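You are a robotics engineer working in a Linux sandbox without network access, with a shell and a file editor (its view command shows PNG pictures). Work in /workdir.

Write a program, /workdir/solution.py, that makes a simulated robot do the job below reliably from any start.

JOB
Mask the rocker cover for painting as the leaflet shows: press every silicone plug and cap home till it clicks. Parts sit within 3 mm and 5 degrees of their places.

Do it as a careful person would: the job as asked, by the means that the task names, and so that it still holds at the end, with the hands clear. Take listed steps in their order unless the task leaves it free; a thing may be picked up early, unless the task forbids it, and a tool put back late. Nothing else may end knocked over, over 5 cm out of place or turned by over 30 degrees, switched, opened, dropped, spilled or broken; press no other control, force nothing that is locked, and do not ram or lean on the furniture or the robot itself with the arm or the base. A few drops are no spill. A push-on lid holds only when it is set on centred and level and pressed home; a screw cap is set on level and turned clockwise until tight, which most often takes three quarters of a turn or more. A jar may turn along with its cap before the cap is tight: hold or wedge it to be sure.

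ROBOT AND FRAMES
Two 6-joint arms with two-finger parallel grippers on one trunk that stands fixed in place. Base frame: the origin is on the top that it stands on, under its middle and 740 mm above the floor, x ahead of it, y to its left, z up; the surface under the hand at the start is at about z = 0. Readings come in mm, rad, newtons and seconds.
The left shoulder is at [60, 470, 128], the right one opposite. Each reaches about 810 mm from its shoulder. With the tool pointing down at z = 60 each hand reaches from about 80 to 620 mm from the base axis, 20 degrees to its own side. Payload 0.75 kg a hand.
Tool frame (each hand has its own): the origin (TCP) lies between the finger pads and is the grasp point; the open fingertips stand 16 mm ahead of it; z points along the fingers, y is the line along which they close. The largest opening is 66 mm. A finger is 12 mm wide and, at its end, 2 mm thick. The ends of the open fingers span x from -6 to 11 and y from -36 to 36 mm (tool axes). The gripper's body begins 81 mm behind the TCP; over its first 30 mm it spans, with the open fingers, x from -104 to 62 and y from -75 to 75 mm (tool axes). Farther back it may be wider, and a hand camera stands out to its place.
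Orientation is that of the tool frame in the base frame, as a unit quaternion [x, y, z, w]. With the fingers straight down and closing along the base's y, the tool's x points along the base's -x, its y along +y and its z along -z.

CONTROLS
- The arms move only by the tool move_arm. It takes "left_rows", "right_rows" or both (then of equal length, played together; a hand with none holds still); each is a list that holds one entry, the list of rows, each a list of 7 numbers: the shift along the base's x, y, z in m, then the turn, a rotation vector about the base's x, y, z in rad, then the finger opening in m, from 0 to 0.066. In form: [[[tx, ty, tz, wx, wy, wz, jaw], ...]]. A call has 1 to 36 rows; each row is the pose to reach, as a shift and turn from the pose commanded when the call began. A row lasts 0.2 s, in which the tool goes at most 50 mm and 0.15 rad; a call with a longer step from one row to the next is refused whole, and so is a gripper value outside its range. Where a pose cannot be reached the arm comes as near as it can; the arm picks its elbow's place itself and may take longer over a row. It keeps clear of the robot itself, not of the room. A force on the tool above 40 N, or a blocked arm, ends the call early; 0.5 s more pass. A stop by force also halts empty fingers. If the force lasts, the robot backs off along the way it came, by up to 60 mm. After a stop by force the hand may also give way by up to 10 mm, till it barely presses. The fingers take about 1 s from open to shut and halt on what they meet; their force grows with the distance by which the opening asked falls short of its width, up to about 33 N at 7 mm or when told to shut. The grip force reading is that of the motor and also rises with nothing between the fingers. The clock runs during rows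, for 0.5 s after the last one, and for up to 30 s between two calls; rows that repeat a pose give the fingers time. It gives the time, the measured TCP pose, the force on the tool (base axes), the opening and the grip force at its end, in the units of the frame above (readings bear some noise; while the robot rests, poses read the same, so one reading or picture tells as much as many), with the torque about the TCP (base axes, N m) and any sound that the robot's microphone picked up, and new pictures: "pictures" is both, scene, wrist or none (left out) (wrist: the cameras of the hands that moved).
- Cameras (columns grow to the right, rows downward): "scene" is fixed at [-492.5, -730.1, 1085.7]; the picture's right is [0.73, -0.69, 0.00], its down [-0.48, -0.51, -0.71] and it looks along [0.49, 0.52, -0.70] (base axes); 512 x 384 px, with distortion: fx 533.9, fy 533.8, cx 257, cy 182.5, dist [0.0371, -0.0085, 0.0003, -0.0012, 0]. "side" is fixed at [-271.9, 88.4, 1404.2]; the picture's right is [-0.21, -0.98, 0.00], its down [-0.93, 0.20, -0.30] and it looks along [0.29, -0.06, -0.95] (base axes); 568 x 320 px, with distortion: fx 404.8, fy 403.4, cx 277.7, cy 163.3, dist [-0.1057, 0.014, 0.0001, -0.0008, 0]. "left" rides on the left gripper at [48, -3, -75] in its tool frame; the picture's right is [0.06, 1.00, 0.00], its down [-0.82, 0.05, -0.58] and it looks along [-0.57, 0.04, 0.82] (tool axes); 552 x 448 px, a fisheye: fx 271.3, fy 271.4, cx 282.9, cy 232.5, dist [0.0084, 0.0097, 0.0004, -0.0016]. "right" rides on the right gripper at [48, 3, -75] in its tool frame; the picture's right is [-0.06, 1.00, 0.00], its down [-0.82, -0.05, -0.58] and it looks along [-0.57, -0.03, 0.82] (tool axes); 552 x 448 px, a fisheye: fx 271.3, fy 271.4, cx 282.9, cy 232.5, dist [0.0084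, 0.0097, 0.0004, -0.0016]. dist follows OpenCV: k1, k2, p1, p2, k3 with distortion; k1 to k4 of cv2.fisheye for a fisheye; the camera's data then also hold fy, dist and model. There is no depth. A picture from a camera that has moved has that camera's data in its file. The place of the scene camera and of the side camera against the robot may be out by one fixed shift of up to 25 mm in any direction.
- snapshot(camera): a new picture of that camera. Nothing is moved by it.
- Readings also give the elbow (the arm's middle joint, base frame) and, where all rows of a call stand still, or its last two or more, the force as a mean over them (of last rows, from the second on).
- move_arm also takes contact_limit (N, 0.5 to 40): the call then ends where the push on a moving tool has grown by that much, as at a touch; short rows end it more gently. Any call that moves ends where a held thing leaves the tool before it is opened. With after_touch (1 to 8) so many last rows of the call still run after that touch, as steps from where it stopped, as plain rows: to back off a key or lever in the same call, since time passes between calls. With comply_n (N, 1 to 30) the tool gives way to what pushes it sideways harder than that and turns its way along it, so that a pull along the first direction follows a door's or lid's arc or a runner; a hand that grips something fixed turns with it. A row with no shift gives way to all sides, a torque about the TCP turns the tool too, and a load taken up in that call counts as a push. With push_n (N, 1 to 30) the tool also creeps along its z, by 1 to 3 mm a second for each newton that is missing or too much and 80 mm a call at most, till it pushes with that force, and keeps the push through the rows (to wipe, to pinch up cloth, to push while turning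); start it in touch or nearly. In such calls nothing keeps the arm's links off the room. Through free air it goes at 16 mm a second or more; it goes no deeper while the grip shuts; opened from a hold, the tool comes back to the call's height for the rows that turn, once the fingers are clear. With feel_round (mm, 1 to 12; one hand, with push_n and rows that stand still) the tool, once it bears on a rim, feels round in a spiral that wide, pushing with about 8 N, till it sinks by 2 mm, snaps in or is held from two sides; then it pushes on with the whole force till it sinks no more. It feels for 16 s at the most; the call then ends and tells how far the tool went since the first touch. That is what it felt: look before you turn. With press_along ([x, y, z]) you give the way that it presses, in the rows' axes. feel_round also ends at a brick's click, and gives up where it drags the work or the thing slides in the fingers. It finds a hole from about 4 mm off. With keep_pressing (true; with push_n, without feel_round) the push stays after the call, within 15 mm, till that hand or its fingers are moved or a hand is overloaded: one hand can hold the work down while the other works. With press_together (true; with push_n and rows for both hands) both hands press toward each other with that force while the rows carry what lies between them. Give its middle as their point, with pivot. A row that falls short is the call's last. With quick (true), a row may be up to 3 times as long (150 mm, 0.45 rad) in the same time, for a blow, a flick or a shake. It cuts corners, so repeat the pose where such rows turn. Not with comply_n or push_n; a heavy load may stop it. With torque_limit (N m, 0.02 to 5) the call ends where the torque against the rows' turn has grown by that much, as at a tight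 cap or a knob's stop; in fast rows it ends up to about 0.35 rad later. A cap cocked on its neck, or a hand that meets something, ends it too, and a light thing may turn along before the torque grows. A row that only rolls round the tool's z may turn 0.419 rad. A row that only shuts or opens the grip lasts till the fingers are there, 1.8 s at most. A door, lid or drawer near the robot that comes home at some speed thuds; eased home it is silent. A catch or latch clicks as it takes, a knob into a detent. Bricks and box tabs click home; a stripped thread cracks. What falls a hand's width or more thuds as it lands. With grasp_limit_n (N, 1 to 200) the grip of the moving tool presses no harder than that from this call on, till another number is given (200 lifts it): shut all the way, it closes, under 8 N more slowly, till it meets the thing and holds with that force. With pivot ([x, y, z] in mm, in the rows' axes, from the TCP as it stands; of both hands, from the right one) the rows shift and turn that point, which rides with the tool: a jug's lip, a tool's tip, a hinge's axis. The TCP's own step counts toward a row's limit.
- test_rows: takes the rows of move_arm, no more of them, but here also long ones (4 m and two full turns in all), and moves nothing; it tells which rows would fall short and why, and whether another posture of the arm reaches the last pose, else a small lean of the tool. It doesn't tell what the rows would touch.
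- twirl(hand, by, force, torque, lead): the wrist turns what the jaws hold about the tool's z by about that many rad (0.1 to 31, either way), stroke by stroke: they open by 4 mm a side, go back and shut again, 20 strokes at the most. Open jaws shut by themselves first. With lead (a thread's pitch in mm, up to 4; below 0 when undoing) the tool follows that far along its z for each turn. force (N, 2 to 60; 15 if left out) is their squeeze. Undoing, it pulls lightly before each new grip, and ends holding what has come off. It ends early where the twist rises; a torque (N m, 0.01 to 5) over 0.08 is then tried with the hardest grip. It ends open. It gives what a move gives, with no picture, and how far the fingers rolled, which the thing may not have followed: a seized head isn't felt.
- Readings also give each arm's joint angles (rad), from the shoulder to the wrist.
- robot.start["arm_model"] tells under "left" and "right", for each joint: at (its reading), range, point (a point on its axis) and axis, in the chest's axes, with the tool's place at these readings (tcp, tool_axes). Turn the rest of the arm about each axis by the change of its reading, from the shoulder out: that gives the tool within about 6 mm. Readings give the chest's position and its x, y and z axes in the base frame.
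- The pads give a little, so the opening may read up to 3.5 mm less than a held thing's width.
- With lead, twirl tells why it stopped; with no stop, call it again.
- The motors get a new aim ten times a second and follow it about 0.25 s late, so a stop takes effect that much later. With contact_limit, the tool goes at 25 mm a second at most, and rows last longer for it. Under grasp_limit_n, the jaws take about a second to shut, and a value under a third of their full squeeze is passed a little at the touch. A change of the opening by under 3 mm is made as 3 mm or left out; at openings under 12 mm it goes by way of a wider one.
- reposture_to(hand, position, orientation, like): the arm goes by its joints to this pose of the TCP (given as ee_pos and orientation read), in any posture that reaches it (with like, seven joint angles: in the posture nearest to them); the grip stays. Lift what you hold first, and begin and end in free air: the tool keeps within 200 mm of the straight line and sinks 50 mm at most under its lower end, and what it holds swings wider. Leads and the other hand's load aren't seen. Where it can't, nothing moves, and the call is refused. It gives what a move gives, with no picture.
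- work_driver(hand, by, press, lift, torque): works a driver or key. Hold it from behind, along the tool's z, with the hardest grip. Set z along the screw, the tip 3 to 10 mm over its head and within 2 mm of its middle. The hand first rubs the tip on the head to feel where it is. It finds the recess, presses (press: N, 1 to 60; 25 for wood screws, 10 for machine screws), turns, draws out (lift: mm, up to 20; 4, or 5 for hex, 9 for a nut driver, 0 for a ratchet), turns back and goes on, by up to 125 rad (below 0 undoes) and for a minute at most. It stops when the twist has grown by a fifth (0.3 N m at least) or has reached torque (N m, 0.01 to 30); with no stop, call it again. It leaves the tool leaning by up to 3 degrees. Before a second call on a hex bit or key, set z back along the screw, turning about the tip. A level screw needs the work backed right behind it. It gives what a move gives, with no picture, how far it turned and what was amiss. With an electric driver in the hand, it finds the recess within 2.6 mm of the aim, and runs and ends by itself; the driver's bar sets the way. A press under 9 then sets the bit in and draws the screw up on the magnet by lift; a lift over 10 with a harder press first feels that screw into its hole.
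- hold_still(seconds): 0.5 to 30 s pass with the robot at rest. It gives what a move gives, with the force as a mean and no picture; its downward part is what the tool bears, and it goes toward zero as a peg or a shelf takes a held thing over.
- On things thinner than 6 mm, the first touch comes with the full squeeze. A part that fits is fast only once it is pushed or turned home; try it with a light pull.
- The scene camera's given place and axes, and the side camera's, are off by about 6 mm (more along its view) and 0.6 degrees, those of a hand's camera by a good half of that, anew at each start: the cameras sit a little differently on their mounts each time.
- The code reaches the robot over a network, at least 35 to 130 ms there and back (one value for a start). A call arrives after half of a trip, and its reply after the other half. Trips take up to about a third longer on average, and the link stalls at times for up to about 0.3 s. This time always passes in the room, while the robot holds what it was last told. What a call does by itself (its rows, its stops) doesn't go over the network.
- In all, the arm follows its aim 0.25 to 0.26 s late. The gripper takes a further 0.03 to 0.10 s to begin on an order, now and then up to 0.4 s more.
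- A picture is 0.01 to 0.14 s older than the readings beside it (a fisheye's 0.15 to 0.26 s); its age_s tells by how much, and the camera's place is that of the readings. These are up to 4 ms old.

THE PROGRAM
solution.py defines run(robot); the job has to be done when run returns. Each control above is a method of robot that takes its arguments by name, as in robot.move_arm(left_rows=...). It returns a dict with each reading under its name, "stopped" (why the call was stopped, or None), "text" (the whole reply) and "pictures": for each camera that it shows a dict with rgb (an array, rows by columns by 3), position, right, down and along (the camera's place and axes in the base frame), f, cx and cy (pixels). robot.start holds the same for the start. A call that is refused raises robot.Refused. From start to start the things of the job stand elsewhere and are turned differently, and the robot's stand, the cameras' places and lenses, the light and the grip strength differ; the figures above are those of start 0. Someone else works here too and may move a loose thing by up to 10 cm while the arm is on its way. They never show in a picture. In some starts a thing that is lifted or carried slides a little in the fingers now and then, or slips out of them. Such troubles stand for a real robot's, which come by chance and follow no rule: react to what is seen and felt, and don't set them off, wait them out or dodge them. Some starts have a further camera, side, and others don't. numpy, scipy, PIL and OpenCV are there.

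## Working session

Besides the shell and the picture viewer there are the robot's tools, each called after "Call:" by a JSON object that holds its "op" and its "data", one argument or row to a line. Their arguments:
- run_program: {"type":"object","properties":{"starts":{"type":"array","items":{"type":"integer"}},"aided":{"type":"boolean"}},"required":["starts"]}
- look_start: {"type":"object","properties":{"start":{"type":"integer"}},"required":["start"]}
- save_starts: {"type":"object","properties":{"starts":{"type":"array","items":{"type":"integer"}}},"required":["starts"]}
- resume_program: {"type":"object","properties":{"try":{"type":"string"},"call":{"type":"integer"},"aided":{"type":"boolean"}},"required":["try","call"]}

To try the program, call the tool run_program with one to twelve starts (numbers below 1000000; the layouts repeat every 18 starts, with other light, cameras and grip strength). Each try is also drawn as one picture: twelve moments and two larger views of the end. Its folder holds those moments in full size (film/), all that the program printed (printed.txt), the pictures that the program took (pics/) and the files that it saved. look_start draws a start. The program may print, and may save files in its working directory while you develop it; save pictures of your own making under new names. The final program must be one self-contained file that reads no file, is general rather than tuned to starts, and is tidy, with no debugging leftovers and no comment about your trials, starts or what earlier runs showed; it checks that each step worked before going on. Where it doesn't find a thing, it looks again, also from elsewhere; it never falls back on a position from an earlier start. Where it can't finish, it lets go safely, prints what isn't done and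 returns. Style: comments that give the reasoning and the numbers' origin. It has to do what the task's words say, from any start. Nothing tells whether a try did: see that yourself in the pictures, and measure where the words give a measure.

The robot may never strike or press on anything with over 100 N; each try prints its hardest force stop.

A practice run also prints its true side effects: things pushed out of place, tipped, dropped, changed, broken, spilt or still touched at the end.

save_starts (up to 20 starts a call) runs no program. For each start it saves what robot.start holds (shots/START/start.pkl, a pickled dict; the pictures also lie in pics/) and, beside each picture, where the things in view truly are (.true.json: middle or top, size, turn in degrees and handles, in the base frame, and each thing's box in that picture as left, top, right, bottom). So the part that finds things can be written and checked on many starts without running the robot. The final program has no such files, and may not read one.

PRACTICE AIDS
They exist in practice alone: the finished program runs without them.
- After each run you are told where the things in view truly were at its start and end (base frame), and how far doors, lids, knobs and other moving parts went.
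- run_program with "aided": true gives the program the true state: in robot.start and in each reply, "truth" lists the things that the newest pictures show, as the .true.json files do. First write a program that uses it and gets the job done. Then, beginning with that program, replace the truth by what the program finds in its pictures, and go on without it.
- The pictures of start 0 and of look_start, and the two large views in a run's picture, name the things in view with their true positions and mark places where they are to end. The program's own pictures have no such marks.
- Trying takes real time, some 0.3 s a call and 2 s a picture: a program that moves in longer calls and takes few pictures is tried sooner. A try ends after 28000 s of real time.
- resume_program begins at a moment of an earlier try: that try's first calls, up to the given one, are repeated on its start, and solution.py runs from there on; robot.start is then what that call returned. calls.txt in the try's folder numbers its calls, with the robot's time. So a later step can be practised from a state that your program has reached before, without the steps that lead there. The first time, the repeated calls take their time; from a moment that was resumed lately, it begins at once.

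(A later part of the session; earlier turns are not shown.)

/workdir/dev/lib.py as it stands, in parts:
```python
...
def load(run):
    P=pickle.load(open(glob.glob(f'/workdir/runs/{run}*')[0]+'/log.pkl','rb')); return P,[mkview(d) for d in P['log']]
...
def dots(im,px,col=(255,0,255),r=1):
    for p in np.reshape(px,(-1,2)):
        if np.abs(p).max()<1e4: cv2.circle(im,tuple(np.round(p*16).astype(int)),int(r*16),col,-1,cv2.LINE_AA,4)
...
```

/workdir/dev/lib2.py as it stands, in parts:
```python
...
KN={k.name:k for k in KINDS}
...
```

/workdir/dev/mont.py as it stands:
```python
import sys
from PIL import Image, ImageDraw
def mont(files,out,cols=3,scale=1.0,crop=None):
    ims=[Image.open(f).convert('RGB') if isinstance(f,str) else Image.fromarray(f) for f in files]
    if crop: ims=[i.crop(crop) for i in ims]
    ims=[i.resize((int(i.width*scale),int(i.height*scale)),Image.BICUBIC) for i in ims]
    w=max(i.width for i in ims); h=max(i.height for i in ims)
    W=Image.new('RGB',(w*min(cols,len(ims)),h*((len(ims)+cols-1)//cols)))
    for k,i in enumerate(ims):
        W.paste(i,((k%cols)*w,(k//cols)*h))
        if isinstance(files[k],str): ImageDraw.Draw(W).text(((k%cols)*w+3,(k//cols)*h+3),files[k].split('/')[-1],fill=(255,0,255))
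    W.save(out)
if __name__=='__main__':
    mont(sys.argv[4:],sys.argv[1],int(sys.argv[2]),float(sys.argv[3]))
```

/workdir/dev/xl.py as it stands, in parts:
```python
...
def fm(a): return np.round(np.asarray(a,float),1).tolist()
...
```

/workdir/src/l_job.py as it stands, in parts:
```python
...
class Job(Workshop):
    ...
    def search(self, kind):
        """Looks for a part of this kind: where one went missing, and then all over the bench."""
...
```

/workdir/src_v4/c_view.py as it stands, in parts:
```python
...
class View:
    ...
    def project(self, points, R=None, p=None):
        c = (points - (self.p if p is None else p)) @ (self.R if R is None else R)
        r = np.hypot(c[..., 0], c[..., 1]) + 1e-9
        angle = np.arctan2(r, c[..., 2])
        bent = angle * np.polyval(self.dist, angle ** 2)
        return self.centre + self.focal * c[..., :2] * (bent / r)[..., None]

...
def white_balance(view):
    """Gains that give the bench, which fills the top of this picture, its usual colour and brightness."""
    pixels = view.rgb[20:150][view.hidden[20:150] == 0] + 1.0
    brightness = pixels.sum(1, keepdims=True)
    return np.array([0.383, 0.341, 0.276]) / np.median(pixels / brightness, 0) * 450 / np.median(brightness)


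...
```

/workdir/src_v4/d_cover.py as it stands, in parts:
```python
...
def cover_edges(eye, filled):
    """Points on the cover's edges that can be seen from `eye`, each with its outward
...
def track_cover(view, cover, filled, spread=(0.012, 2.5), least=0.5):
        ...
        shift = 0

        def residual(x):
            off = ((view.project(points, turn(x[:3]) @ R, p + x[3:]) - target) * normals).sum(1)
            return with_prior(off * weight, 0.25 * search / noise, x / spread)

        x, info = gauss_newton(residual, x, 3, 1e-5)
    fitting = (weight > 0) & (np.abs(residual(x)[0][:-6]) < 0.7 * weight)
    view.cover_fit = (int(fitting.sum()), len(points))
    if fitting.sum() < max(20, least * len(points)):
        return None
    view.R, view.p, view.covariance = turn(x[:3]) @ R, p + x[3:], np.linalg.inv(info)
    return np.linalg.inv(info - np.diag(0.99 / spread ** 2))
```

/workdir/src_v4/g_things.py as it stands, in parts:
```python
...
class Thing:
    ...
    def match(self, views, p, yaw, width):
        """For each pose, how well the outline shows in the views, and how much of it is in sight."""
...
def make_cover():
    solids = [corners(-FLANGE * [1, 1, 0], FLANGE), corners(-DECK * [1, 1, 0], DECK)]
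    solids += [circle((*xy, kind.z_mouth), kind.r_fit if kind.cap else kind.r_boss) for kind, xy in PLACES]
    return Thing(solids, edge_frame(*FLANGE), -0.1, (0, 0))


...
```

```bash
cd /workdir && for r in 039_start82 039_start88 039_start73; do awk '/PICK blu/{p=1} /PICK ora/{p=0} p' runs/$r/notes.txt | grep -E "over|^ +F |CLICK|tamp" | cut -c1-150; done
```

```text
    over left 0.0 1.75 [ 37.13 200.  ] 1.67
      F -1 [-0.7, -0.2, 1.8] [-2.9, 6.4, -1.2] 13.3  
      F 0 [-1.1, -0.4, 1.6] [1.3, -0.9, 7.3] 13.3  
      F [6.0, 0.0, 0.0, 1.6, 0.6] [3.6, 1.1, -2.1] [0.0, 0.2, 14.4] 11.2  
      F [10.0, 0.0, 0.0, -3.8, -1.1] [2.7, 1.4, -3.0] [8.9, -2.4, 18.1] 11.2  
      F [13.0, 0.0, 0.0, -7.8, -3.2] [1.7, 0.5, -4.7] [9.2, 10.8, 18.4] 10.4  
    NOCLICK blue thread plug [-48.  40.]
    over left 0.0 1.64 [ 29.69 208.  ] 1.71
      F -1 [0.7, -1.0, 1.9] [0.8, -0.9, 3.4] 13.3  
      F 0 [1.0, -1.4, 1.8] [4.9, -6.0, 5.2] 13.3  
      F [6.0, 0.0, 0.0, -1.5, 2.1] [0.4, -0.6, 1.7] [2.2, -7.3, 7.4] 13.3  
      F [10.0, 0.0, 0.0, -2.2, 3.1] [0.3, 1.1, 0.4] [1.3, -5.7, 11.9] 13.3  
      F [13.0, 0.0, 0.0, -2.6, 1.5] [0.3, 1.1, 0.4] [2.6, -6.1, 14.1] 13.3  
      F [16.0, 0.0, 0.0, -3.0, -0.2] [-0.2, 0.6, -0.1] [1.9, -4.4, 15.0] 13.0  
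      F [19.0, 0.0, 0.0, -2.7, -1.1] [0.5, 1.0, -1.3] [0.1, -1.5, 15.5] 12.6  
    NOCLICK blue thread plug [-48.  40.]
    over right 0.0 2.0 [ 36.74 128.  ] 2.24
      F -1 [0.2, -0.0, 3.1] [0.9, -1.5, 1.0] 13.7  
      F 0 [-0.1, 0.9, 1.7] [1.6, -1.3, 10.9] 13.7  
      F [6.0, 0.0, 0.0, 0.1, -1.4] [0.2, 1.3, 1.4] [0.9, -2.7, 18.8] 13.7  
      F [10.0, 0.0, 0.0, -0.3, -3.3] [0.3, 0.0, -0.1] [-2.5, 4.8, 19.0] 13.7  SNAP
    CLICK blue thread plug [   0. -132.]
    over left 0.0 2.08 [-36.66  32.  ] 1.43
      F -1 [-0.6, 0.6, 2.3] [0.1, 2.5, -1.7] 13.7  
      F 0 [-0.3, 0.2, 0.8] [-2.3, 5.4, 4.7] 13.7  
      F [6.0, 0.0, 0.0, 0.4, -0.2] [0.0, -0.6, 0.7] [-5.2, 11.2, 12.0] 13.7  
      F [10.0, 0.0, 0.0, 0.4, 0.6] [0.7, -0.6, 0.8] [-1.2, 1.9, 19.2] 13.7  
      F [13.0, 0.0, 0.0, -0.6, 1.5] [0.7, -0.3, 0.3] [-1.7, 0.0, 21.6] 13.7  SNAP
    CLICK blue thread plug [-48. -40.]
    over left 0.16 2.26 [ 47.64 224.  ] 1.22
      F -1 [-0.1, -0.2, 1.6] [-4.0, 7.4, -1.6] 13.7  
      F 0 [-0.4, -0.3, 1.7] [3.0, -6.3, 6.7] 13.7  
      F [6.0, 0.0, 0.0, 0.6, 0.4] [-0.7, -0.5, 1.4] [2.3, -8.5, 15.3] 13.7  
      F [10.0, 0.0, 0.0, 1.7, 1.1] [0.7, 0.5, 0.4] [-2.8, -7.3, 21.5] 13.7  SNAP
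    CLICK blue thread plug [ -48. -120.]
    give over
    over left 0.0 2.42 [ 47.69 248.  ] 1.38
      F -1 [0.7, 0.3, 3.2] [-0.3, -1.0, 0.1] 13.8  
      F 0 [0.1, -0.4, 1.6] [1.4, -3.0, 4.2] 13.8  
      F [6.0, 0.0, 0.0, -0.2, 0.6] [0.0, 0.5, 0.0] [-1.2, 3.8, 13.0] 13.8  
      F [10.0, 0.0, 0.0, -0.2, -0.1] [0.2, 0.3, 0.6] [1.1, 0.6, 18.4] 13.8  
      F [13.0, 0.0, 0.0, -0.6, -0.6] [-0.1, 0.8, -0.3] [0.4, -0.9, 17.5] 13.8  SNAP
    CLICK blue thread plug [   0. -132.]
    give over
    over left 0.0 2.04 [-42.48  48.  ] 1.98
      F -1 [-0.5, -1.3, 2.3] [3.5, -1.1, 3.0] 13.8  
      F 0 [-0.8, -1.4, 1.9] [4.1, -1.1, 13.2] 13.8  
      F [6.0, 0.0, 0.0, 1.1, 2.1] [1.4, 0.6, 1.4] [-2.9, -1.0, 16.5] 13.8  
      F [10.0, 0.0, 0.0, -0.9, 1.2] [1.3, 1.5, 0.2] [1.8, -4.1, 22.9] 13.8  
      F [13.0, 0.0, 0.0, -2.8, -1.0] [-0.8, 1.9, -0.3] [5.4, -3.0, 22.8] 13.8  
      F [16.0, 0.0, 0.0, -1.6, -3.9] [-1.1, 1.4, -0.4] [0.8, 2.5, 25.9] 13.8  
      F [19.0, 0.0, 0.0, 0.1, -6.0] [0.0, 1.3, -3.5] [-1.6, 1.1, 27.7] 13.8  
    NOCLICK blue thread plug [-48.  40.]
    over left 0.0 1.93 [ 39.83 224.  ] 1.6
      F -1 [0.3, -0.5, 1.7] [3.7, -7.9, 2.3] 13.6  
      F 0 [-0.0, -1.6, 1.8] [3.5, -5.5, 7.3] 13.6  
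      F [6.0, 0.0, 0.0, 0.0, 2.4] [0.1, -0.0, -0.2] [1.8, -7.9, 12.0] 13.3  
      F [10.0, 0.0, 0.0, -0.2, 2.4] [0.3, 0.2, 0.6] [3.0, -10.4, 16.8] 13.3  
      F [13.0, 0.0, 0.0, -0.6, 2.1] [1.2, 1.8, -2.1] [4.4, -12.6, 21.5] 13.1  
      F [16.0, 0.0, 0.0, -2.4, -0.6] [1.2, 2.5, -2.7] [5.6, -5.0, 24.8] 12.9  
      F [19.0, 0.0, 0.0, -4.1, -4.4] [1.2, 2.5, -2.7] [6.0, 1.9, 25.5] 12.8  
    NOCLICK blue thread plug [-48. -40.]
    over left 0.0 1.51 [ 30.23 208.  ] 1.72
      F -1 [-0.9, -0.4, 2.4] [-1.2, -0.4, -2.1] 13.5  
      F 0 [-0.9, -0.9, 2.3] [2.2, -4.1, 9.2] 13.5  
      F [6.0, 0.0, 0.0, 1.4, 1.3] [1.1, -0.2, 1.1] [-1.0, -3.2, 16.2] 13.3  
      F [10.0, 0.0, 0.0, -0.3, 1.6] [1.1, 0.1, -1.1] [1.2, -4.3, 19.6] 12.8  
      F [13.0, 0.0, 0.0, -2.0, 1.5] [0.8, 0.5, -1.1] [0.4, -1.7, 19.3] 12.8  
      F [16.0, 0.0, 0.0, -3.3, 0.8] [1.3, 0.6, -2.6] [5.0, -6.6, 25.7] 12.7  SNAP
    CLICK blue thread plug [-48.  40.]
    over left 0.0 2.13 [ 42.09 216.  ] 1.5
      F -1 [0.1, 1.2, 2.9] [-3.7, 6.7, -2.2] 13.5  
      F 0 [0.2, 0.1, 2.0] [-4.3, 14.7, 6.4] 13.5  
      F [6.0, 0.0, 0.0, -0.2, -0.1] [-0.3, -0.5, 1.3] [3.1, 1.2, 17.2] 13.5  
      F [10.0, 0.0, 0.0, 0.2, 0.6] [-0.5, 1.0, -0.4] [2.7, -1.6, 21.6] 13.6  SNAP
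    CLICK blue thread plug [-48. -40.]
    over left 0.13 2.47 [ 47.88 224.  ] 1.23
      F -1 [-0.9, 0.7, 2.5] [-1.3, 4.1, -1.4] 13.3  
      F 0 [-0.8, 0.4, 2.1] [-1.1, 2.6, 3.9] 13.3  
      F [6.0, 0.0, 0.0, 1.2, -0.5] [0.8, 0.0, 1.7] [-0.1, -5.2, 13.7] 13.2  
      F [10.0, 0.0, 0.0, -0.1, -0.6] [1.5, 0.6, 0.9] [0.5, -3.9, 16.4] 12.9  
      F [13.0, 0.0, 0.0, -2.3, -1.4] [0.7, 1.0, -0.3] [-0.4, 4.2, 18.8] 12.9  
      F [16.0, 0.0, 0.0, -3.3, -2.9] [0.7, 1.1, -0.3] [3.3, 1.9, 25.8] 12.9  
      F [19.0, 0.0, 0.0, -4.4, -4.5] [1.3, 1.1, -0.3] [0.9, 10.7, 25.8] 12.9  
    NOCLICK blue thread plug [ -48. -120.]
    tamp [ 0.15 -0.12] [ -48.46 -117.84   58.45] [0.   0.08 1.  ]
      F 0 [-0.4, -0.1, 0.4] [-0.2, 0.2, 8.2] 0.0  
      F [3.0, 0.1, -0.1, 0.6, 0.1] [-0.2, 0.4, 0.4] [-0.7, 3.8, 14.4] 0.0  
      F [3.0, 0.1, -0.1, 1.2, -0.7] [-0.2, 0.4, 0.4] [-3.0, 3.4, 13.4] 0.0  
      F [7.0, 0.1, -0.1, 1.7, -1.4] [-0.3, 0.0, 0.1] [-3.6, 2.4, 20.0] 0.0  
      F [10.0, 0.1, -0.1, 2.4, -1.7] [0.2, 0.5, 0.8] [-4.4, 2.1, 25.8] 0.0  
      F [13.0, 0.1, -0.1, 2.3, -2.6] [0.2, 0.2, 0.4] [-5.7, 5.1, 24.9] 0.0  
      F [16.0, 0.1, -0.1, 2.3, -3.0] [0.2, 0.2, 0.4] [-7.1, 2.1, 25.2] 0.0  
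      F [19.0, 0.1, -0.1, 2.2, -3.5] [0.2, 0.2, 0.4] [-4.5, 6.6, 33.2] 0.0  
      F [16.0, 2.1, -0.1, 2.2, -3.9] [0.3, 0.0, 0.7] [-9.5, 2.0, 22.5] 0.0  
      F [16.0, 2.1, -0.1, 5.0, -4.1] [0.2, -0.4, 0.7] [-11.5, 6.4, 24.0] 0.0  
      F [16.0, -1.5, 1.1, 7.9, -3.7] [0.4, -0.7, 0.4] [-13.9, 6.5, 31.4] 0.0  
      F [16.0, -1.5, 1.1, 5.1, -1.0] [0.8, -0.9, 0.4] [-10.2, -4.0, 26.9] 0.0  
      F [16.0, 0.7, -2.0, 1.7, 1.9] [1.0, -0.2, 0.6] [-5.5, 0.2, 27.0] 0.0  
      F [16.0, 0.7, -2.0, 1.3, -0.8] [1.1, -0.3, 0.5] [-1.4, 12.0, 31.3] 0.0  
      F [16.0, 0.8, 1.8, 0.8, -3.5] [0.7, -0.1, 0.5] [-4.6, -1.6, 24.3] 0.0  
      F [16.0, 0.8, 1.8, 1.0, -0.6] [1.0, -0.2, 0.6] [-6.1, -9.6, 23.7] 0.0  
      F [16.0, -1.5, -1.2, 0.7, 2.3] [1.3, -0.3, -0.0] [-1.6, -3.2, 27.8] 0.0  
      F [16.0, -1.5, -1.2, -3.5, 0.8] [0.9, 0.6, 0.6] [9.4, 6.3, 31.8] 0.0  
    TAMP NOCLICK blue thread plug [ -48. -120.] 1.0 [ 1.44  1.77 -0.14]
    tamp [-0.49  0.47] [ -48.04 -117.32   59.6 ] [ 0. -0.  1.]
      F 0 [-1.1, -1.2, 0.2] [-0.1, 0.1, 5.6] 0.0  
      F [3.0, -0.5, 0.5, 1.7, 1.9] [-0.8, -1.0, 0.1] [-3.9, -8.7, 9.6] 0.0  
      F [3.0, -0.5, 0.5, 2.2, 4.0] [-0.3, -0.7, 0.0] [-4.8, -12.0, 10.9] 0.0  
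      F [7.0, -0.5, 0.5, 1.9, 5.8] [0.3, 0.9, 0.1] [-3.2, -10.6, 14.1] 0.0  
      F [10.0, -0.5, 0.5, 0.7, 5.1] [0.5, 1.3, 0.1] [-2.0, -9.0, 18.9] 0.0  
      F [13.0, -0.5, 0.5, -0.7, 3.8] [0.5, 1.6, -0.3] [2.1, -6.4, 21.0] 0.0  
      F [16.0, -0.5, 0.5, -2.2, 2.1] [0.0, 1.8, -0.2] [1.5, -6.7, 21.0] 0.0  
      F [19.0, -0.5, 0.5, -3.0, 0.1] [-0.1, 1.4, -0.2] [3.4, -2.0, 23.7] 0.0  
      F [16.0, 1.5, 0.5, -3.5, -1.2] [-0.2, 1.2, -0.2] [3.5, -2.2, 19.9] 0.0  
      F [16.0, 1.5, 0.5, -1.0, -2.3] [-0.3, 0.9, -0.2] [-1.3, 1.0, 19.9] 0.0  
      F [16.0, -2.1, 1.7, 1.8, -2.9] [-0.1, 0.9, 0.2] [-3.0, -0.3, 25.0] 0.0  
      F [16.0, -2.1, 1.7, -1.2, -1.7] [-0.5, 1.4, 0.3] [1.6, 0.0, 21.4] 0.0  
      F [16.0, 0.1, -1.4, -3.6, -1.3] [-0.3, 1.4, 0.3] [5.5, 7.1, 22.2] 0.0  
      F [16.0, 0.1, -1.4, -2.9, -5.6] [-0.3, 0.5, -0.1] [4.3, 14.9, 20.8] 0.0  
      F [16.0, 0.2, 2.3, -2.3, -8.0] [-0.6, -0.1, -0.1] [2.0, 9.4, 23.4] 0.0  
      F [16.0, 0.2, 2.3, -1.2, -4.4] [-0.9, 0.2, 0.4] [-0.5, 1.4, 27.3] 0.0  
      F [16.0, -2.2, -0.6, 0.4, -1.1] [-0.5, 0.0, 0.3] [2.3, 6.7, 35.7] 0.0  
      F [16.0, -2.2, -0.6, -2.1, -2.1] [-0.4, 0.5, 0.3] [5.2, 3.8, 26.9] 0.0  
    TAMP NOCLICK blue thread plug [ -48. -120.] 2.0 [1.95 1.66 0.18]
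    tamp [ 0.33 -0.2 ] [ -47.98 -117.25   58.84] [-0.03 -0.1   0.99]
      F 0 [0.1, -0.4, 0.5] [-0.9, -4.8, 6.8] 0.0  
      F [3.0, 0.3, -0.2, -0.1, 0.7] [0.2, 0.3, 0.5] [1.2, -0.1, 14.2] 0.0  
      F [3.0, 0.3, -0.2, 0.1, -0.1] [0.1, -0.4, -0.0] [1.3, 2.9, 15.5] 0.0  
      F [7.0, 0.3, -0.2, 0.4, 0.2] [0.3, 0.1, 0.7] [1.8, 5.6, 20.5] 0.0  
      F [10.0, 0.3, -0.2, 0.4, -0.3] [-0.1, -0.1, 0.1] [0.8, 3.6, 24.3] 0.0  
      F [13.0, 0.3, -0.2, 1.0, -0.5] [-0.6, -0.2, 0.6] [0.8, 8.7, 30.9] 0.0  
      F [16.0, 0.3, -0.2, 2.3, -0.5] [0.0, -0.1, 0.4] [-4.8, -0.3, 29.4] 0.0  
      F [19.0, 0.3, -0.2, 2.8, -0.7] [0.2, -0.1, 0.4] [-6.5, 1.1, 36.5] 0.0  
      F [16.0, 2.3, -0.2, 3.0, -0.8] [0.1, -0.5, 0.4] [-9.9, -4.3, 28.1] 0.0  
      F [16.0, 2.3, -0.2, 6.3, -0.3] [0.6, 0.1, 0.9] [-15.6, -1.4, 27.6] 0.0  
      F [16.0, -1.3, 1.0, 8.0, -0.8] [0.5, -0.1, 0.8] [-13.2, 4.1, 35.5] 0.0  
      F [16.0, -1.3, 1.0, 5.3, 0.9] [0.6, -0.3, 0.7] [-12.2, -3.7, 31.3] 0.0  
      F [16.0, 0.9, -2.1, 2.4, 2.8] [0.8, 0.3, 0.8] [-4.0, 2.1, 37.6] 0.0  
      F [16.0, 0.9, -2.1, 2.5, -0.8] [0.6, -0.2, 0.4] [-4.7, 12.5, 32.4] 0.0  
      F [16.0, 1.0, 1.7, 3.0, -3.6] [0.8, 0.3, 0.8] [-8.3, -1.7, 21.3] 0.0  
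      F [16.0, 1.0, 1.7, 3.3, -1.6] [0.6, -0.8, 0.3] [-9.9, -5.8, 27.0] 0.0  
      F [16.0, -1.3, -1.3, 3.9, 2.2] [0.9, -0.0, 0.2] [-4.5, 3.1, 34.7] 0.0  
      F [16.0, -1.3, -1.3, 0.5, 0.3] [0.9, -0.3, 0.4] [0.0, 5.1, 33.2] 0.0  
    TAMP NOCLICK blue thread plug [ -48. -120.] 3.0 [ 0.82  1.25 -0.09]
    over left 0.0 1.91 [-41.91  56.  ] 2.06
      F -1 [0.4, -2.8, 5.3] [0.6, -0.8, 0.3] 13.7  
      F 0 [0.3, -2.2, 2.1] [2.6, -2.2, 9.8] 13.7  
      F [6.0, 0.0, 0.0, -0.5, 3.3] [0.5, -1.0, 0.2] [3.5, -9.3, 18.5] 13.7  SNAP
    CLICK blue thread plug [-48.  40.]
    over left 0.07 2.36 [ 42.27 256.  ] 1.37
      F -1 [0.5, 0.5, 1.4] [-2.4, 3.1, -1.3] 13.7  
      F 0 [0.8, 0.3, 1.5] [-1.7, 7.9, 5.7] 13.7  
      F [6.0, 0.0, 0.0, -1.2, -0.4] [0.4, 0.3, 0.8] [0.1, 7.3, 11.7] 13.7  
      F [10.0, 0.0, 0.0, -1.7, -0.8] [0.3, -0.5, 1.8] [3.2, 5.5, 16.5] 13.7  
      F [13.0, 0.0, 0.0, -2.3, -0.0] [0.4, 0.3, 0.1] [5.7, -3.2, 19.7] 13.7  SNAP
    CLICK blue thread plug [   0. -132.]
    over left 0.0 1.88 [ 47.7 224. ] 1.65
      F -1 [-0.1, 0.3, 1.9] [-2.3, 2.4, -0.3] 13.7  
      F 0 [-0.3, -0.5, 0.7] [0.3, 2.1, 6.1] 13.7  
      F [6.0, 0.0, 0.0, 0.4, 0.8] [-0.0, -0.0, 0.3] [-0.4, 1.3, 16.7] 13.7  
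      F [10.0, 0.0, 0.0, 0.5, 0.8] [-0.2, 0.0, -0.4] [-2.0, 1.3, 19.5] 13.7  SNAP
    CLICK blue thread plug [-48. -40.]
    give over
    over left 0.11 2.24 [ 47.71 224.  ] 1.23
      F -1 [-1.0, -1.2, 3.2] [6.0, -9.8, 2.5] 13.7  
      F 0 [-1.1, -1.2, 2.4] [6.3, -10.2, 10.3] 13.7  
      F [6.0, 0.0, 0.0, 1.6, 1.8] [-0.2, -0.5, 2.0] [-1.0, -6.9, 16.8] 13.7  
      F [10.0, 0.0, 0.0, 1.9, 2.5] [0.0, 0.0, 0.6] [-2.5, -10.5, 19.2] 13.4  SNAP
    CLICK blue thread plug [ -48. -120.]
```

```bash
cd /workdir/dev && cat h6.py; python h6.py 039_start73 124 132 138 154 158; for r in ../runs/03[0-9]_start*/notes.txt; do grep -h -E "^ +F 0 " $r; done | awk '{gsub(/[\],]/,"",$5); print $5}' | sort -n | uniq -c | tr '\n' ' '
```

```text
from lib2 import *
P,V=load(sys.argv[1]); ims=[]
for v in V: v.contours={}
for e in P['ev']:
    if e[0]=='held' and e[1][0] in [int(a) for a in sys.argv[2:]]:
        k=KN[e[2]]; fit=Part(k,e[5],e[6])
        for i in e[1]:
            v=V[i]; half=int(26*271/np.linalg.norm(v.p-fit.centre)); z=max(1,round(230/half))
            im,f=crop(v,v.project(fit.centre),half,z); im=np.clip(im*(1.5 if im.mean()<90 else 1.0),0,255).astype(np.uint8)
            sil=silhouette(fit.outline(),v.p)+v.p; cv2.polylines(im,[np.round(f(v.project(sil))*16).astype(np.int32)],True,(255,0,255),1,cv2.LINE_AA,4)
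            dots(im,f(v.project(v.p+100*v.contour(k)[0])),(0,255,255),1.2)
            dots(im,f(v.project(circle(e[7]+(k.z_mouth-k.z_home)*UP,k.r_fit,30))),(255,255,0),1)
            for c in cv2.findContours(v.hidden,cv2.RETR_LIST,cv2.CHAIN_APPROX_NONE)[0]: dots(im,f(c[::2,0].astype(float)),(255,255,255),0.7)
            ims+= [cv2.resize(im,(460,460))]; print(i,fm(v.p-fit.centre))
mont(ims,'/workdir/v/a.png',2)
124 [13.7, -29.7, 93.5]
125 [84.0, 144.0, 68.8]
132 [18.6, -39.4, 88.5]
133 [83.8, 144.2, 65.5]
138 [20.3, -48.4, 81.6]
139 [84.0, 143.8, 64.8]
154 [10.4, -89.1, 28.2]
155 [97.4, 144.1, 58.0]
158 [10.8, -89.1, 25.4]
159 [97.6, 143.9, 57.1]
      1 -1.3       1 -0.1       1 0.1       1 0.2       1 0.3       3 0.4       3 0.5       2 0.6       6 0.7       4 0.8       3 0.9       5 1.0       6 1.1       5 1.2       5 1.3       5 1.4       9 1.5       6 1.6       5 1.7       7 1.8       8 1.9       9 2.0       3 2.1       2 2.2       2 2.3       2 2.4       2 2.5       2 2.6       1 3.2       1 3.9       1 4.9       1 5.3       1 5.4       1 6.6       1 8.6 
```

View /workdir/v/a.png

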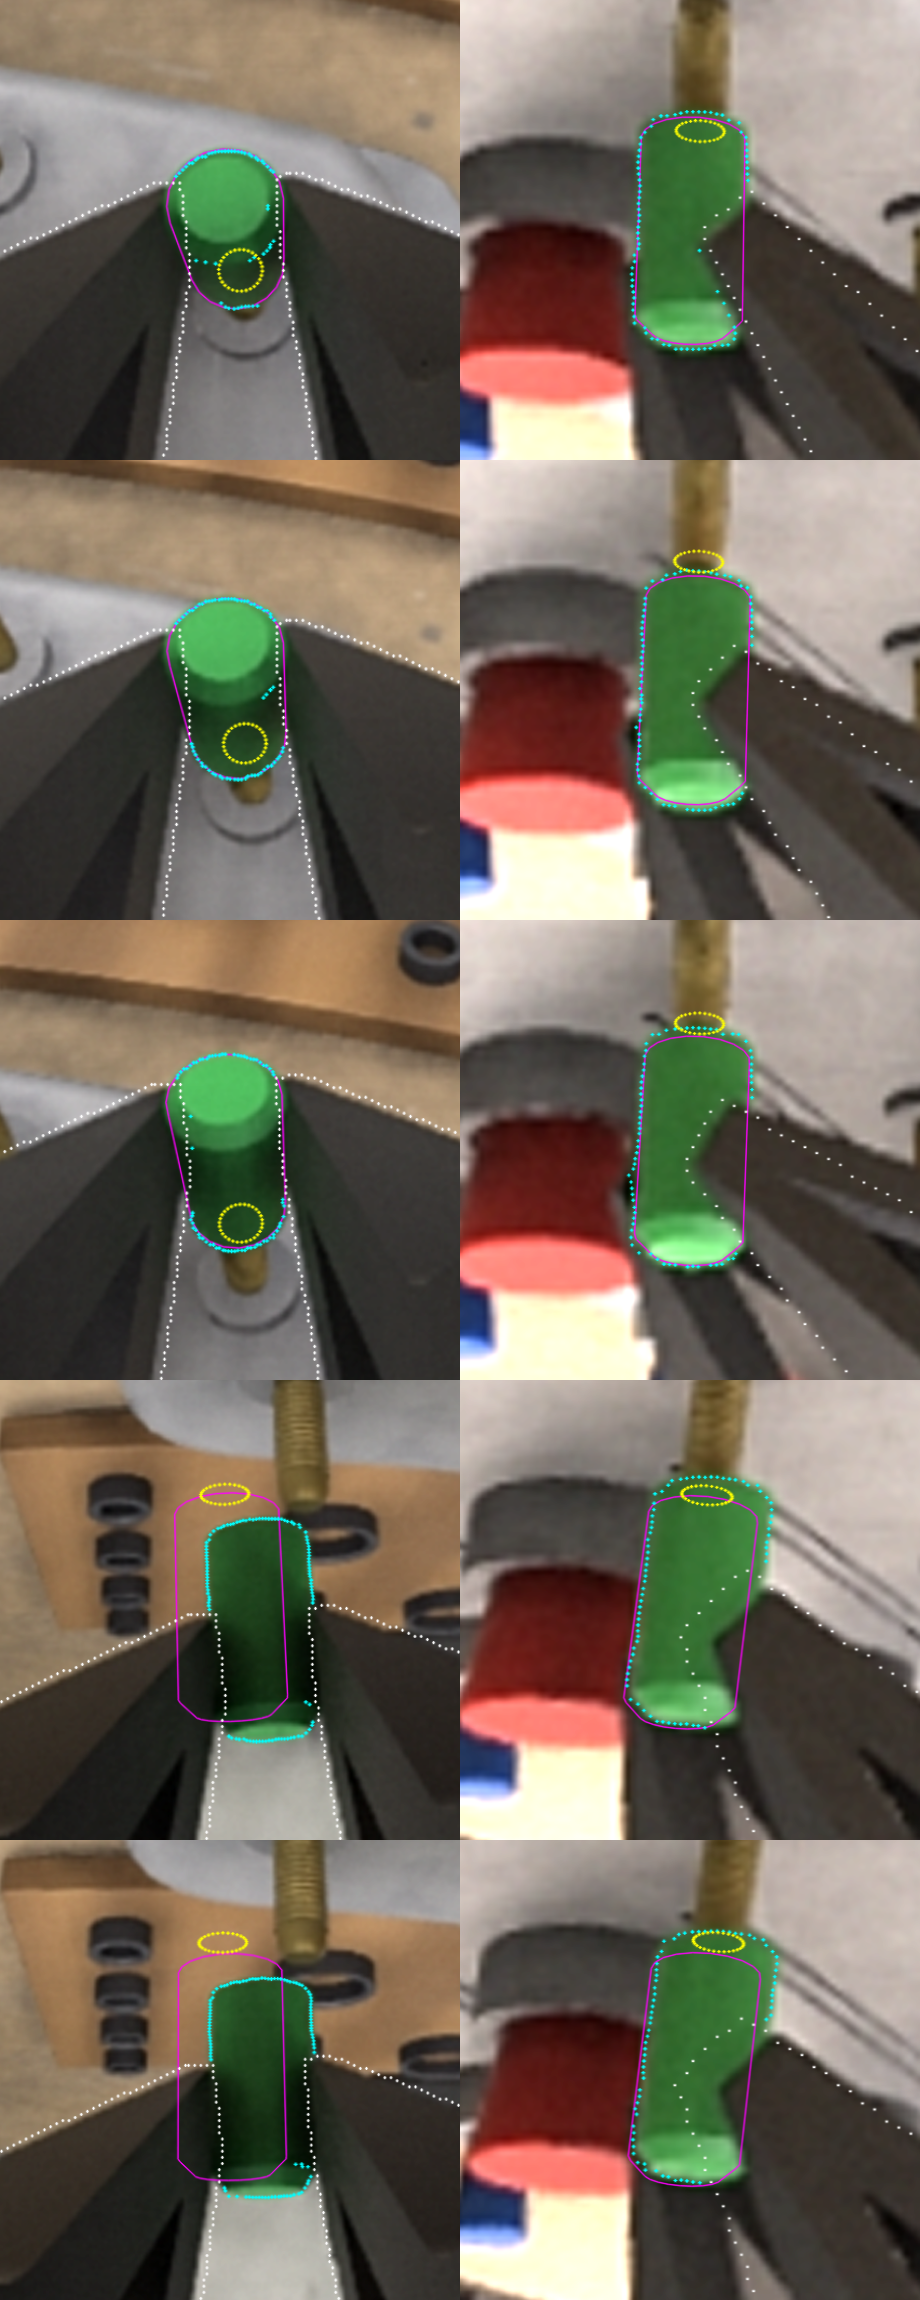

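```bash
cd /workdir && cat > dev/s1.py <<'E'
import re,glob,sys,collections,numpy as np
rows=[]
for f in sorted(sum([glob.glob(f'/workdir/runs/{a}*/notes.txt') for a in sys.argv[1:]],[])):
    kind=None; cur=None
    for l in open(f):
        if l.startswith('PICK'): kind=l.split()[1]; place=re.search(r'-> (\(.*?\))',l).group(1)
        m=re.match(r'\s+over (\w+) \S+ \S+ \[\s*(\S+)\s+(\S+?)\s*\]',l)
        if m: cur=dict(f=f.split('/')[-2],kind=kind,place=place,arm=m.group(1),slant=float(m.group(2)),tries=[],held=0,untracked=0); rows.append(cur)
        if l.startswith('  held') and cur:
            cur['held']+=1; fits=re.findall(r'\((\d+), (\d+)\)',l); cur['untracked']+=any(int(a)<max(20,.35*int(b)) for a,b in fits) or len(fits)<2
        m=re.match(r'\s+F -1 \[(\S+), (\S+), (\S+)\]',l)
        if m and cur: cur['tries'].append([float(x) for x in m.groups()])
        if 'CLICK' in l and 'TAMP' not in l and cur: cur['click']='NOCLICK' not in l
g=collections.defaultdict(list)
for r in rows: g[r['kind'],'neg' if r['slant']<-10 else 'pos'].append(r)
for k,v in sorted(g.items()): print(k,len(v),'first-try',sum(len(r['tries'])==1 and 'click' in r for r in v),'click',sum(r.get('click',False) for r in v),'measures %.1f'%np.mean([r['held'] for r in v]),'untracked',sum(r['untracked']>0 for r in v))
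for r in rows:
    if len(r['tries'])>1: print(r['f'],r['kind'],r['place'],r['arm'],r['slant'],r['tries'],r['untracked'],r.get('click'))
E
python dev/s1.py 030 031 032 039; ls runs | tail -22 | tr '\n' ' '
```

```text
('blu', 'neg') 6 first-try 6 click 5 measures 2.8 untracked 0
('blu', 'pos') 31 first-try 31 click 25 measures 2.7 untracked 5
('gre', 'neg') 1 first-try 0 click 0 measures 12.0 untracked 0
('gre', 'pos') 38 first-try 14 click 18 measures 2.3 untracked 24
('ora', 'neg') 2 first-try 0 click 0 measures 11.5 untracked 0
('ora', 'pos') 25 first-try 11 click 10 measures 7.3 untracked 3
('red', 'pos') 30 first-try 29 click 30 measures 2.6 untracked 0
('yel', 'neg') 2 first-try 2 click 2 measures 2.0 untracked 0
('yel', 'pos') 10 first-try 8 click 8 measures 2.1 untracked 0
032_start56 ora (48, -130) right 54.25 [[1.6, 3.3, 18.5], [0.2, 2.9, 18.7], [0.1, 2.2, 16.9], [0.5, 2.2, 19.0], [0.5, 2.4, 18.4], [1.2, 2.7, 18.9], [-0.1, 1.9, 19.0]] 0 None
032_start56 ora (48, -130) right 56.35 [[-1.0, 2.4, 19.8], [0.2, 1.0, 19.8], [-0.2, 1.5, 20.3], [-1.0, 1.8, 20.2], [1.0, 1.4, 20.1], [0.1, 2.4, 20.8]] 0 None
032_start56 ora (48, -130) right 56.61 [[1.3, 2.1, 19.3], [2.3, 2.6, 20.4], [2.1, 2.9, 19.3], [2.0, 2.9, 19.5], [0.1, 1.8, 20.2]] 0 None
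032_start56 ora (48, -130) right -35.87 [[0.4, 2.2, 17.0], [-0.2, 3.1, 16.3], [0.4, 1.6, 18.9], [0.9, 2.7, 19.0], [-0.5, 3.3, 19.6]] 0 None
032_start56 ora (48, -130) right -44.59 [[-0.0, 2.5, 19.6], [-0.7, 2.1, 18.9], [0.1, 2.2, 19.1], [1.5, 2.5, 20.0], [-1.2, 2.4, 16.7], [-0.0, 1.2, 15.5]] 0 False
032_start56 ora (48, -130) right 15.53 [[1.1, -0.8, 17.5], [1.3, 0.4, 16.8], [2.0, 0.7, 18.3], [1.8, 2.6, 20.9], [1.3, 1.1, 21.0], [1.7, 2.4, 21.4], [0.8, -0.9, 21.0]] 0 None
032_start56 ora (48, -130) right 48.67 [[1.3, 2.0, 18.1], [1.3, 1.5, 17.6], [1.0, 3.1, 17.8], [2.0, 3.0, 18.7], [0.7, 4.0, 18.9]] 0 None
032_start56 ora (48, -130) right 52.74 [[1.3, 1.7, 17.2], [1.0, 2.5, 17.9], [1.9, 2.7, 19.2], [1.8, 3.3, 18.0], [2.1, 3.0, 19.6]] 11 None
032_start56 ora (48, -130) right 51.38 [[0.4, 2.1, 18.1], [2.0, 2.7, 19.4], [-1.1, 1.3, 18.5], [-1.2, 1.6, 11.6]] 6 False
032_start56 ora (48, -130) right 17.44 [[-1.1, 0.9, 16.2], [-1.3, 2.1, 18.4], [0.8, 1.8, 18.4], [1.2, 3.5, 18.8], [-0.7, 1.1, 16.9], [0.5, 1.7, 18.2], [0.4, 2.6, 16.6]] 0 None
032_start56 gre (48, 45) right 49.97 [[-1.0, 1.9, 14.6], [0.1, -0.3, 8.8]] 0 True
032_start56 gre (4, 134) right 46.12 [[-0.3, 0.9, 16.7], [0.3, 0.5, 7.7]] 6 True
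032_start61 gre (50, 122) right 52.52 [[1.1, 1.7, 16.7], [-1.3, -1.3, 6.6]] 6 True
032_start62 ora (48, -130) right 37.03 [[0.0, 3.6, 18.2], [1.0, 3.8, 18.9], [1.4, 3.0, 18.5], [1.3, 3.1, 18.3], [0.6, 3.3, 17.8], [1.9, 4.5, 20.0]] 0 None
032_start62 ora (48, -130) right 37.88 [[3.4, 3.7, 20.0], [1.9, 3.0, 17.5], [2.3, 2.0, 17.1], [2.2, 4.4, 18.5], [1.3, 0.8, 12.5]] 0 False
032_start62 ora (48, -85) right 16.15 [[0.9, 1.7, 17.9], [-0.1, 1.2, 15.2]] 0 False
032_start62 ora (48, -130) right 52.43 [[-1.0, 2.4, 17.1], [3.1, 3.4, 17.7], [-0.8, 2.8, 18.4], [3.0, 3.4, 20.2]] 0 None
032_start62 ora (48, -130) right 54.4 [[1.5, 1.4, 19.6], [1.1, 1.9, 20.1], [-0.8, 1.5, 19.5], [0.1, 2.4, 20.3], [0.8, 2.2, 20.4], [1.1, 0.9, 19.7], [1.1, 2.0, 19.6]] 0 None
032_start62 ora (48, -130) right 55.58 [[1.2, 3.2, 20.3], [1.3, 2.6, 19.7], [2.1, 4.3, 19.9]] 0 None
039_start73 gre (50, 122) right -45.47 [[-1.2, 3.5, 15.6], [-0.4, 2.9, 15.8], [0.9, 3.1, 17.8]] 0 None
039_start73 gre (50, 122) right 50.32 [[0.9, 1.2, 16.7], [0.6, 1.0, 8.6]] 5 False
039_start73 gre (48, 45) right 48.65 [[-0.5, 0.2, 14.0], [0.3, 0.7, 14.0], [0.6, 2.4, 17.2], [0.0, 0.1, 10.8]] 0 True
039_start88 red (0, 80) left 36.83 [[-0.5, -3.5, 8.5], [1.1, -1.4, 5.4]] 0 True
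028_start39 028_start42 029_start37 030_start18 031_start18 032_start54 032_start55 032_start56 032_start61 032_start62 032_start63 032_start64 032_start70 033_start70 034_start70 035_start70 036_start70 037_start70 038_start70 039_start73 039_start82 039_start88 
```

```bash
cd /workdir/dev && cat > q4.py <<'E'
from lib2 import *
ims=[]
for run in sys.argv[1:]:
    P,V=load(run); cover=make_cover()
    G={s:white_balance(V[i]) for s,i in (('right',0),('left',1))}
    last=None
    for e in P['ev']:
        if e[0]!='held': continue
        filled={(KN[k],xy):None for k,xy in e[9]}
        for j,i in enumerate(e[1]):
            v=V[i]; f=getattr(v,'cover_fit',None)
            if f is None or f[0]<max(20,0.35*f[1]):
                d=[fm(V[k].p-V[k].p0) for k in e[1]]
                print(run,i,'holder' if j==0 else 'watcher',e[2][:3],f,d)
                if last is None or i>last+6:
                    im=v.rgb.copy(); pts=cover_edges(v.p0,filled)[0]; dots(im,v.project(pts,v.R0,v.p0),(255,0,255),1); cv2.putText(im,f'{run[4:]} {i}',(5,20),0,0.6,(255,0,0),2); ims.append(im)
                last=i
mont(ims[:12],'/workdir/v/a.png',3,0.95)
E
python q4.py 032_start56 032_start61 032_start63 032_start70 032_start54 039_start82
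```

```text
032_start56 283 watcher ora (24, 71) [[-0.8, -2.6, -1.9], [0.0, 0.0, 0.0]]
032_start56 285 watcher ora (24, 71) [[-0.2, -2.0, -1.4], [0.0, 0.0, 0.0]]
032_start56 287 watcher ora (24, 71) [[-0.7, -1.3, -1.2], [0.0, 0.0, 0.0]]
032_start56 289 watcher ora (22, 72) [[-0.5, -1.9, -1.8], [0.0, 0.0, 0.0]]
032_start56 291 watcher ora (21, 72) [[-0.5, -1.7, -1.9], [0.0, 0.0, 0.0]]
032_start56 293 watcher ora (24, 73) [[-0.5, -1.2, -1.0], [0.0, 0.0, 0.0]]
032_start56 297 watcher ora (23, 71) [[-0.6, -1.6, -1.7], [0.0, 0.0, 0.0]]
032_start56 299 watcher ora (22, 70) [[-0.4, -1.2, -1.6], [0.0, 0.0, 0.0]]
032_start56 301 watcher ora (24, 70) [[-0.3, -1.1, -1.3], [0.0, 0.0, 0.0]]
032_start56 303 watcher ora (24, 72) [[-0.4, -1.5, -1.3], [0.0, 0.0, 0.0]]
032_start56 305 watcher ora (24, 72) [[-0.6, -0.9, -1.1], [0.0, 0.0, 0.0]]
032_start56 309 watcher ora (31, 91) [[0.2, -1.1, 0.3], [0.0, 0.0, 0.0]]
032_start56 311 watcher ora (27, 90) [[0.4, -1.5, 0.8], [0.0, 0.0, 0.0]]
032_start56 313 watcher ora (29, 90) [[0.1, -2.1, 0.4], [0.0, 0.0, 0.0]]
032_start56 315 watcher ora (31, 91) [[-0.0, -1.2, 0.5], [0.0, 0.0, 0.0]]
032_start56 317 watcher ora (30, 90) [[-0.1, -1.4, -0.0], [0.0, 0.0, 0.0]]
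032_start56 319 watcher ora (28, 89) [[-0.2, -1.5, 0.2], [0.0, 0.0, 0.0]]
032_start56 373 holder gre (26, 77) [[0.0, 0.0, 0.0], [0.3, -1.8, 2.1]]
032_start56 395 holder gre (10, 52) [[0.0, 0.0, 0.0], [0.4, -1.1, -0.1]]
032_start56 397 holder gre (6, 53) [[0.0, 0.0, 0.0], [0.2, -0.9, 0.3]]
032_start56 399 holder gre (11, 51) [[0.0, 0.0, 0.0], [0.4, -0.8, 0.0]]
032_start56 401 holder gre (7, 48) [[0.0, 0.0, 0.0], [0.2, -1.0, 0.1]]
032_start56 403 holder gre (7, 47) [[0.0, 0.0, 0.0], [0.6, -0.7, 0.0]]
032_start56 405 holder gre (10, 47) [[0.0, 0.0, 0.0], [0.5, -0.7, -0.1]]Traceback (most recent call last):
  File "/workdir/dev/q4.py", line 4, in <module>
    P,V=load(run); cover=make_cover()
        ~~~~^^^^^
  File "<string>", line 4, in load
FileNotFoundError: [Errno 2] No such file or directory: '/workdir/runs/032_start61/log.pkl'
```

View /workdir/v/a.png

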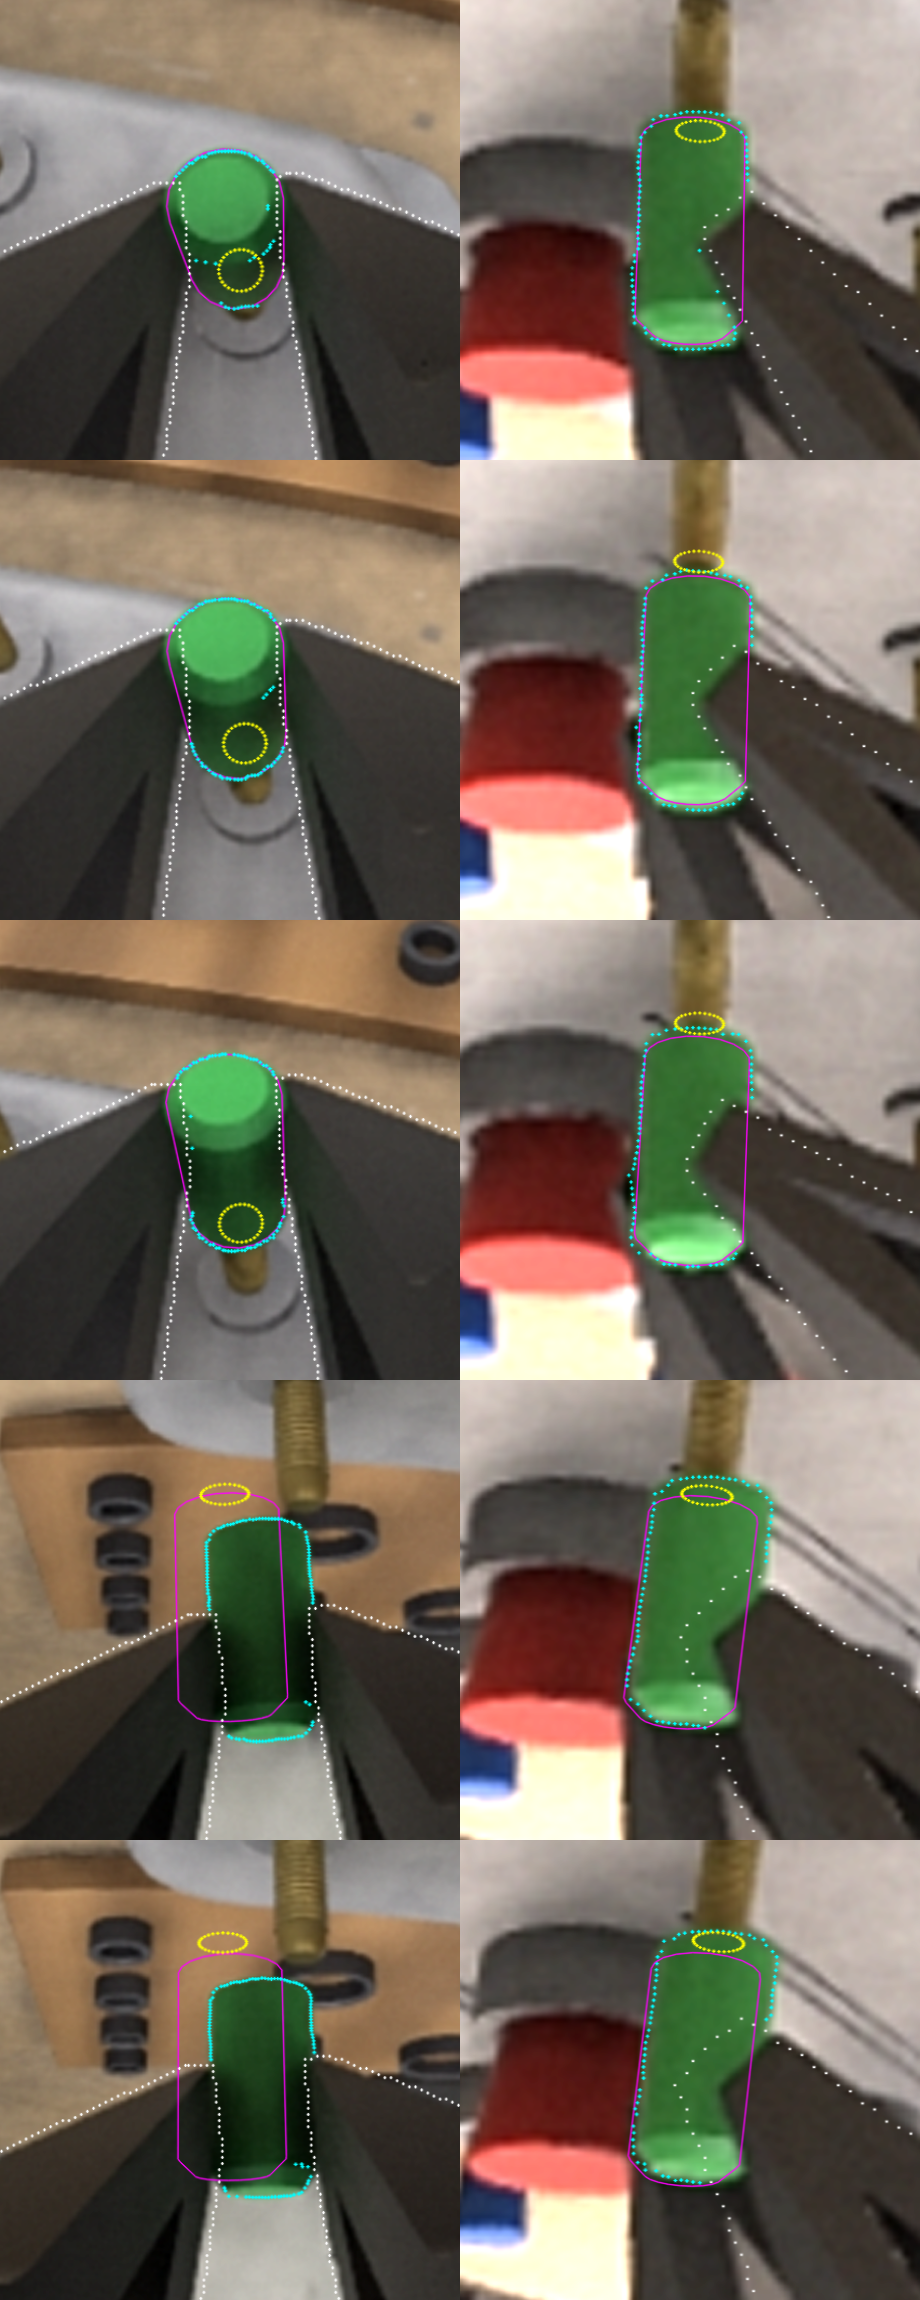

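```bash
cd /workdir/dev && ls ../runs/0[23]*/log.pkl | tr '\n' ' '; python q4.py 032_start56 032_start63 032_start70 032_start54 032_start64 039_start82 028_start39 028_start42 | awk '{print $1,$2,$3,$4,$5,$6}' | tail -32
```

```text
../runs/020_start22/log.pkl ../runs/021_start22/log.pkl ../runs/024_start22/log.pkl ../runs/026_start22/log.pkl ../runs/027_start31/log.pkl ../runs/028_start37/log.pkl ../runs/028_start39/log.pkl ../runs/028_start42/log.pkl ../runs/032_start54/log.pkl ../runs/032_start56/log.pkl ../runs/032_start63/log.pkl ../runs/032_start64/log.pkl ../runs/032_start70/log.pkl ../runs/039_start73/log.pkl ../runs/039_start82/log.pkl ../runs/039_start88/log.pkl 032_start56 293 watcher ora (24, 73)
032_start56 297 watcher ora (23, 71)
032_start56 299 watcher ora (22, 70)
032_start56 301 watcher ora (24, 70)
032_start56 303 watcher ora (24, 72)
032_start56 305 watcher ora (24, 72)
032_start56 309 watcher ora (31, 91)
032_start56 311 watcher ora (27, 90)
032_start56 313 watcher ora (29, 90)
032_start56 315 watcher ora (31, 91)
032_start56 317 watcher ora (30, 90)
032_start56 319 watcher ora (28, 89)
032_start56 373 holder gre (26, 77)
032_start56 395 holder gre (10, 52)
032_start56 397 holder gre (6, 53)
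032_start56 399 holder gre (11, 51)
032_start56 401 holder gre (7, 48)
032_start56 403 holder gre (7, 47)
032_start56 405 holder gre (10, 47)
032_start63 151 holder gre (14, 41)
032_start63 153 holder gre (6, 35)
039_start82 89 holder blu (29, 84)
028_start39 85 holder blu (41, 129)
028_start39 87 holder blu (32, 119)
028_start39 178 holder gre (6, 25)
028_start39 180 holder gre None [[0.0,
028_start39 182 holder gre None [[0.0,
028_start39 184 holder gre None [[0.0,
028_start42 155 holder gre None [[0.0,
028_start42 157 holder gre (3, 25)
028_start42 159 holder gre None [[0.0,
028_start42 161 holder gre (4, 25)
```

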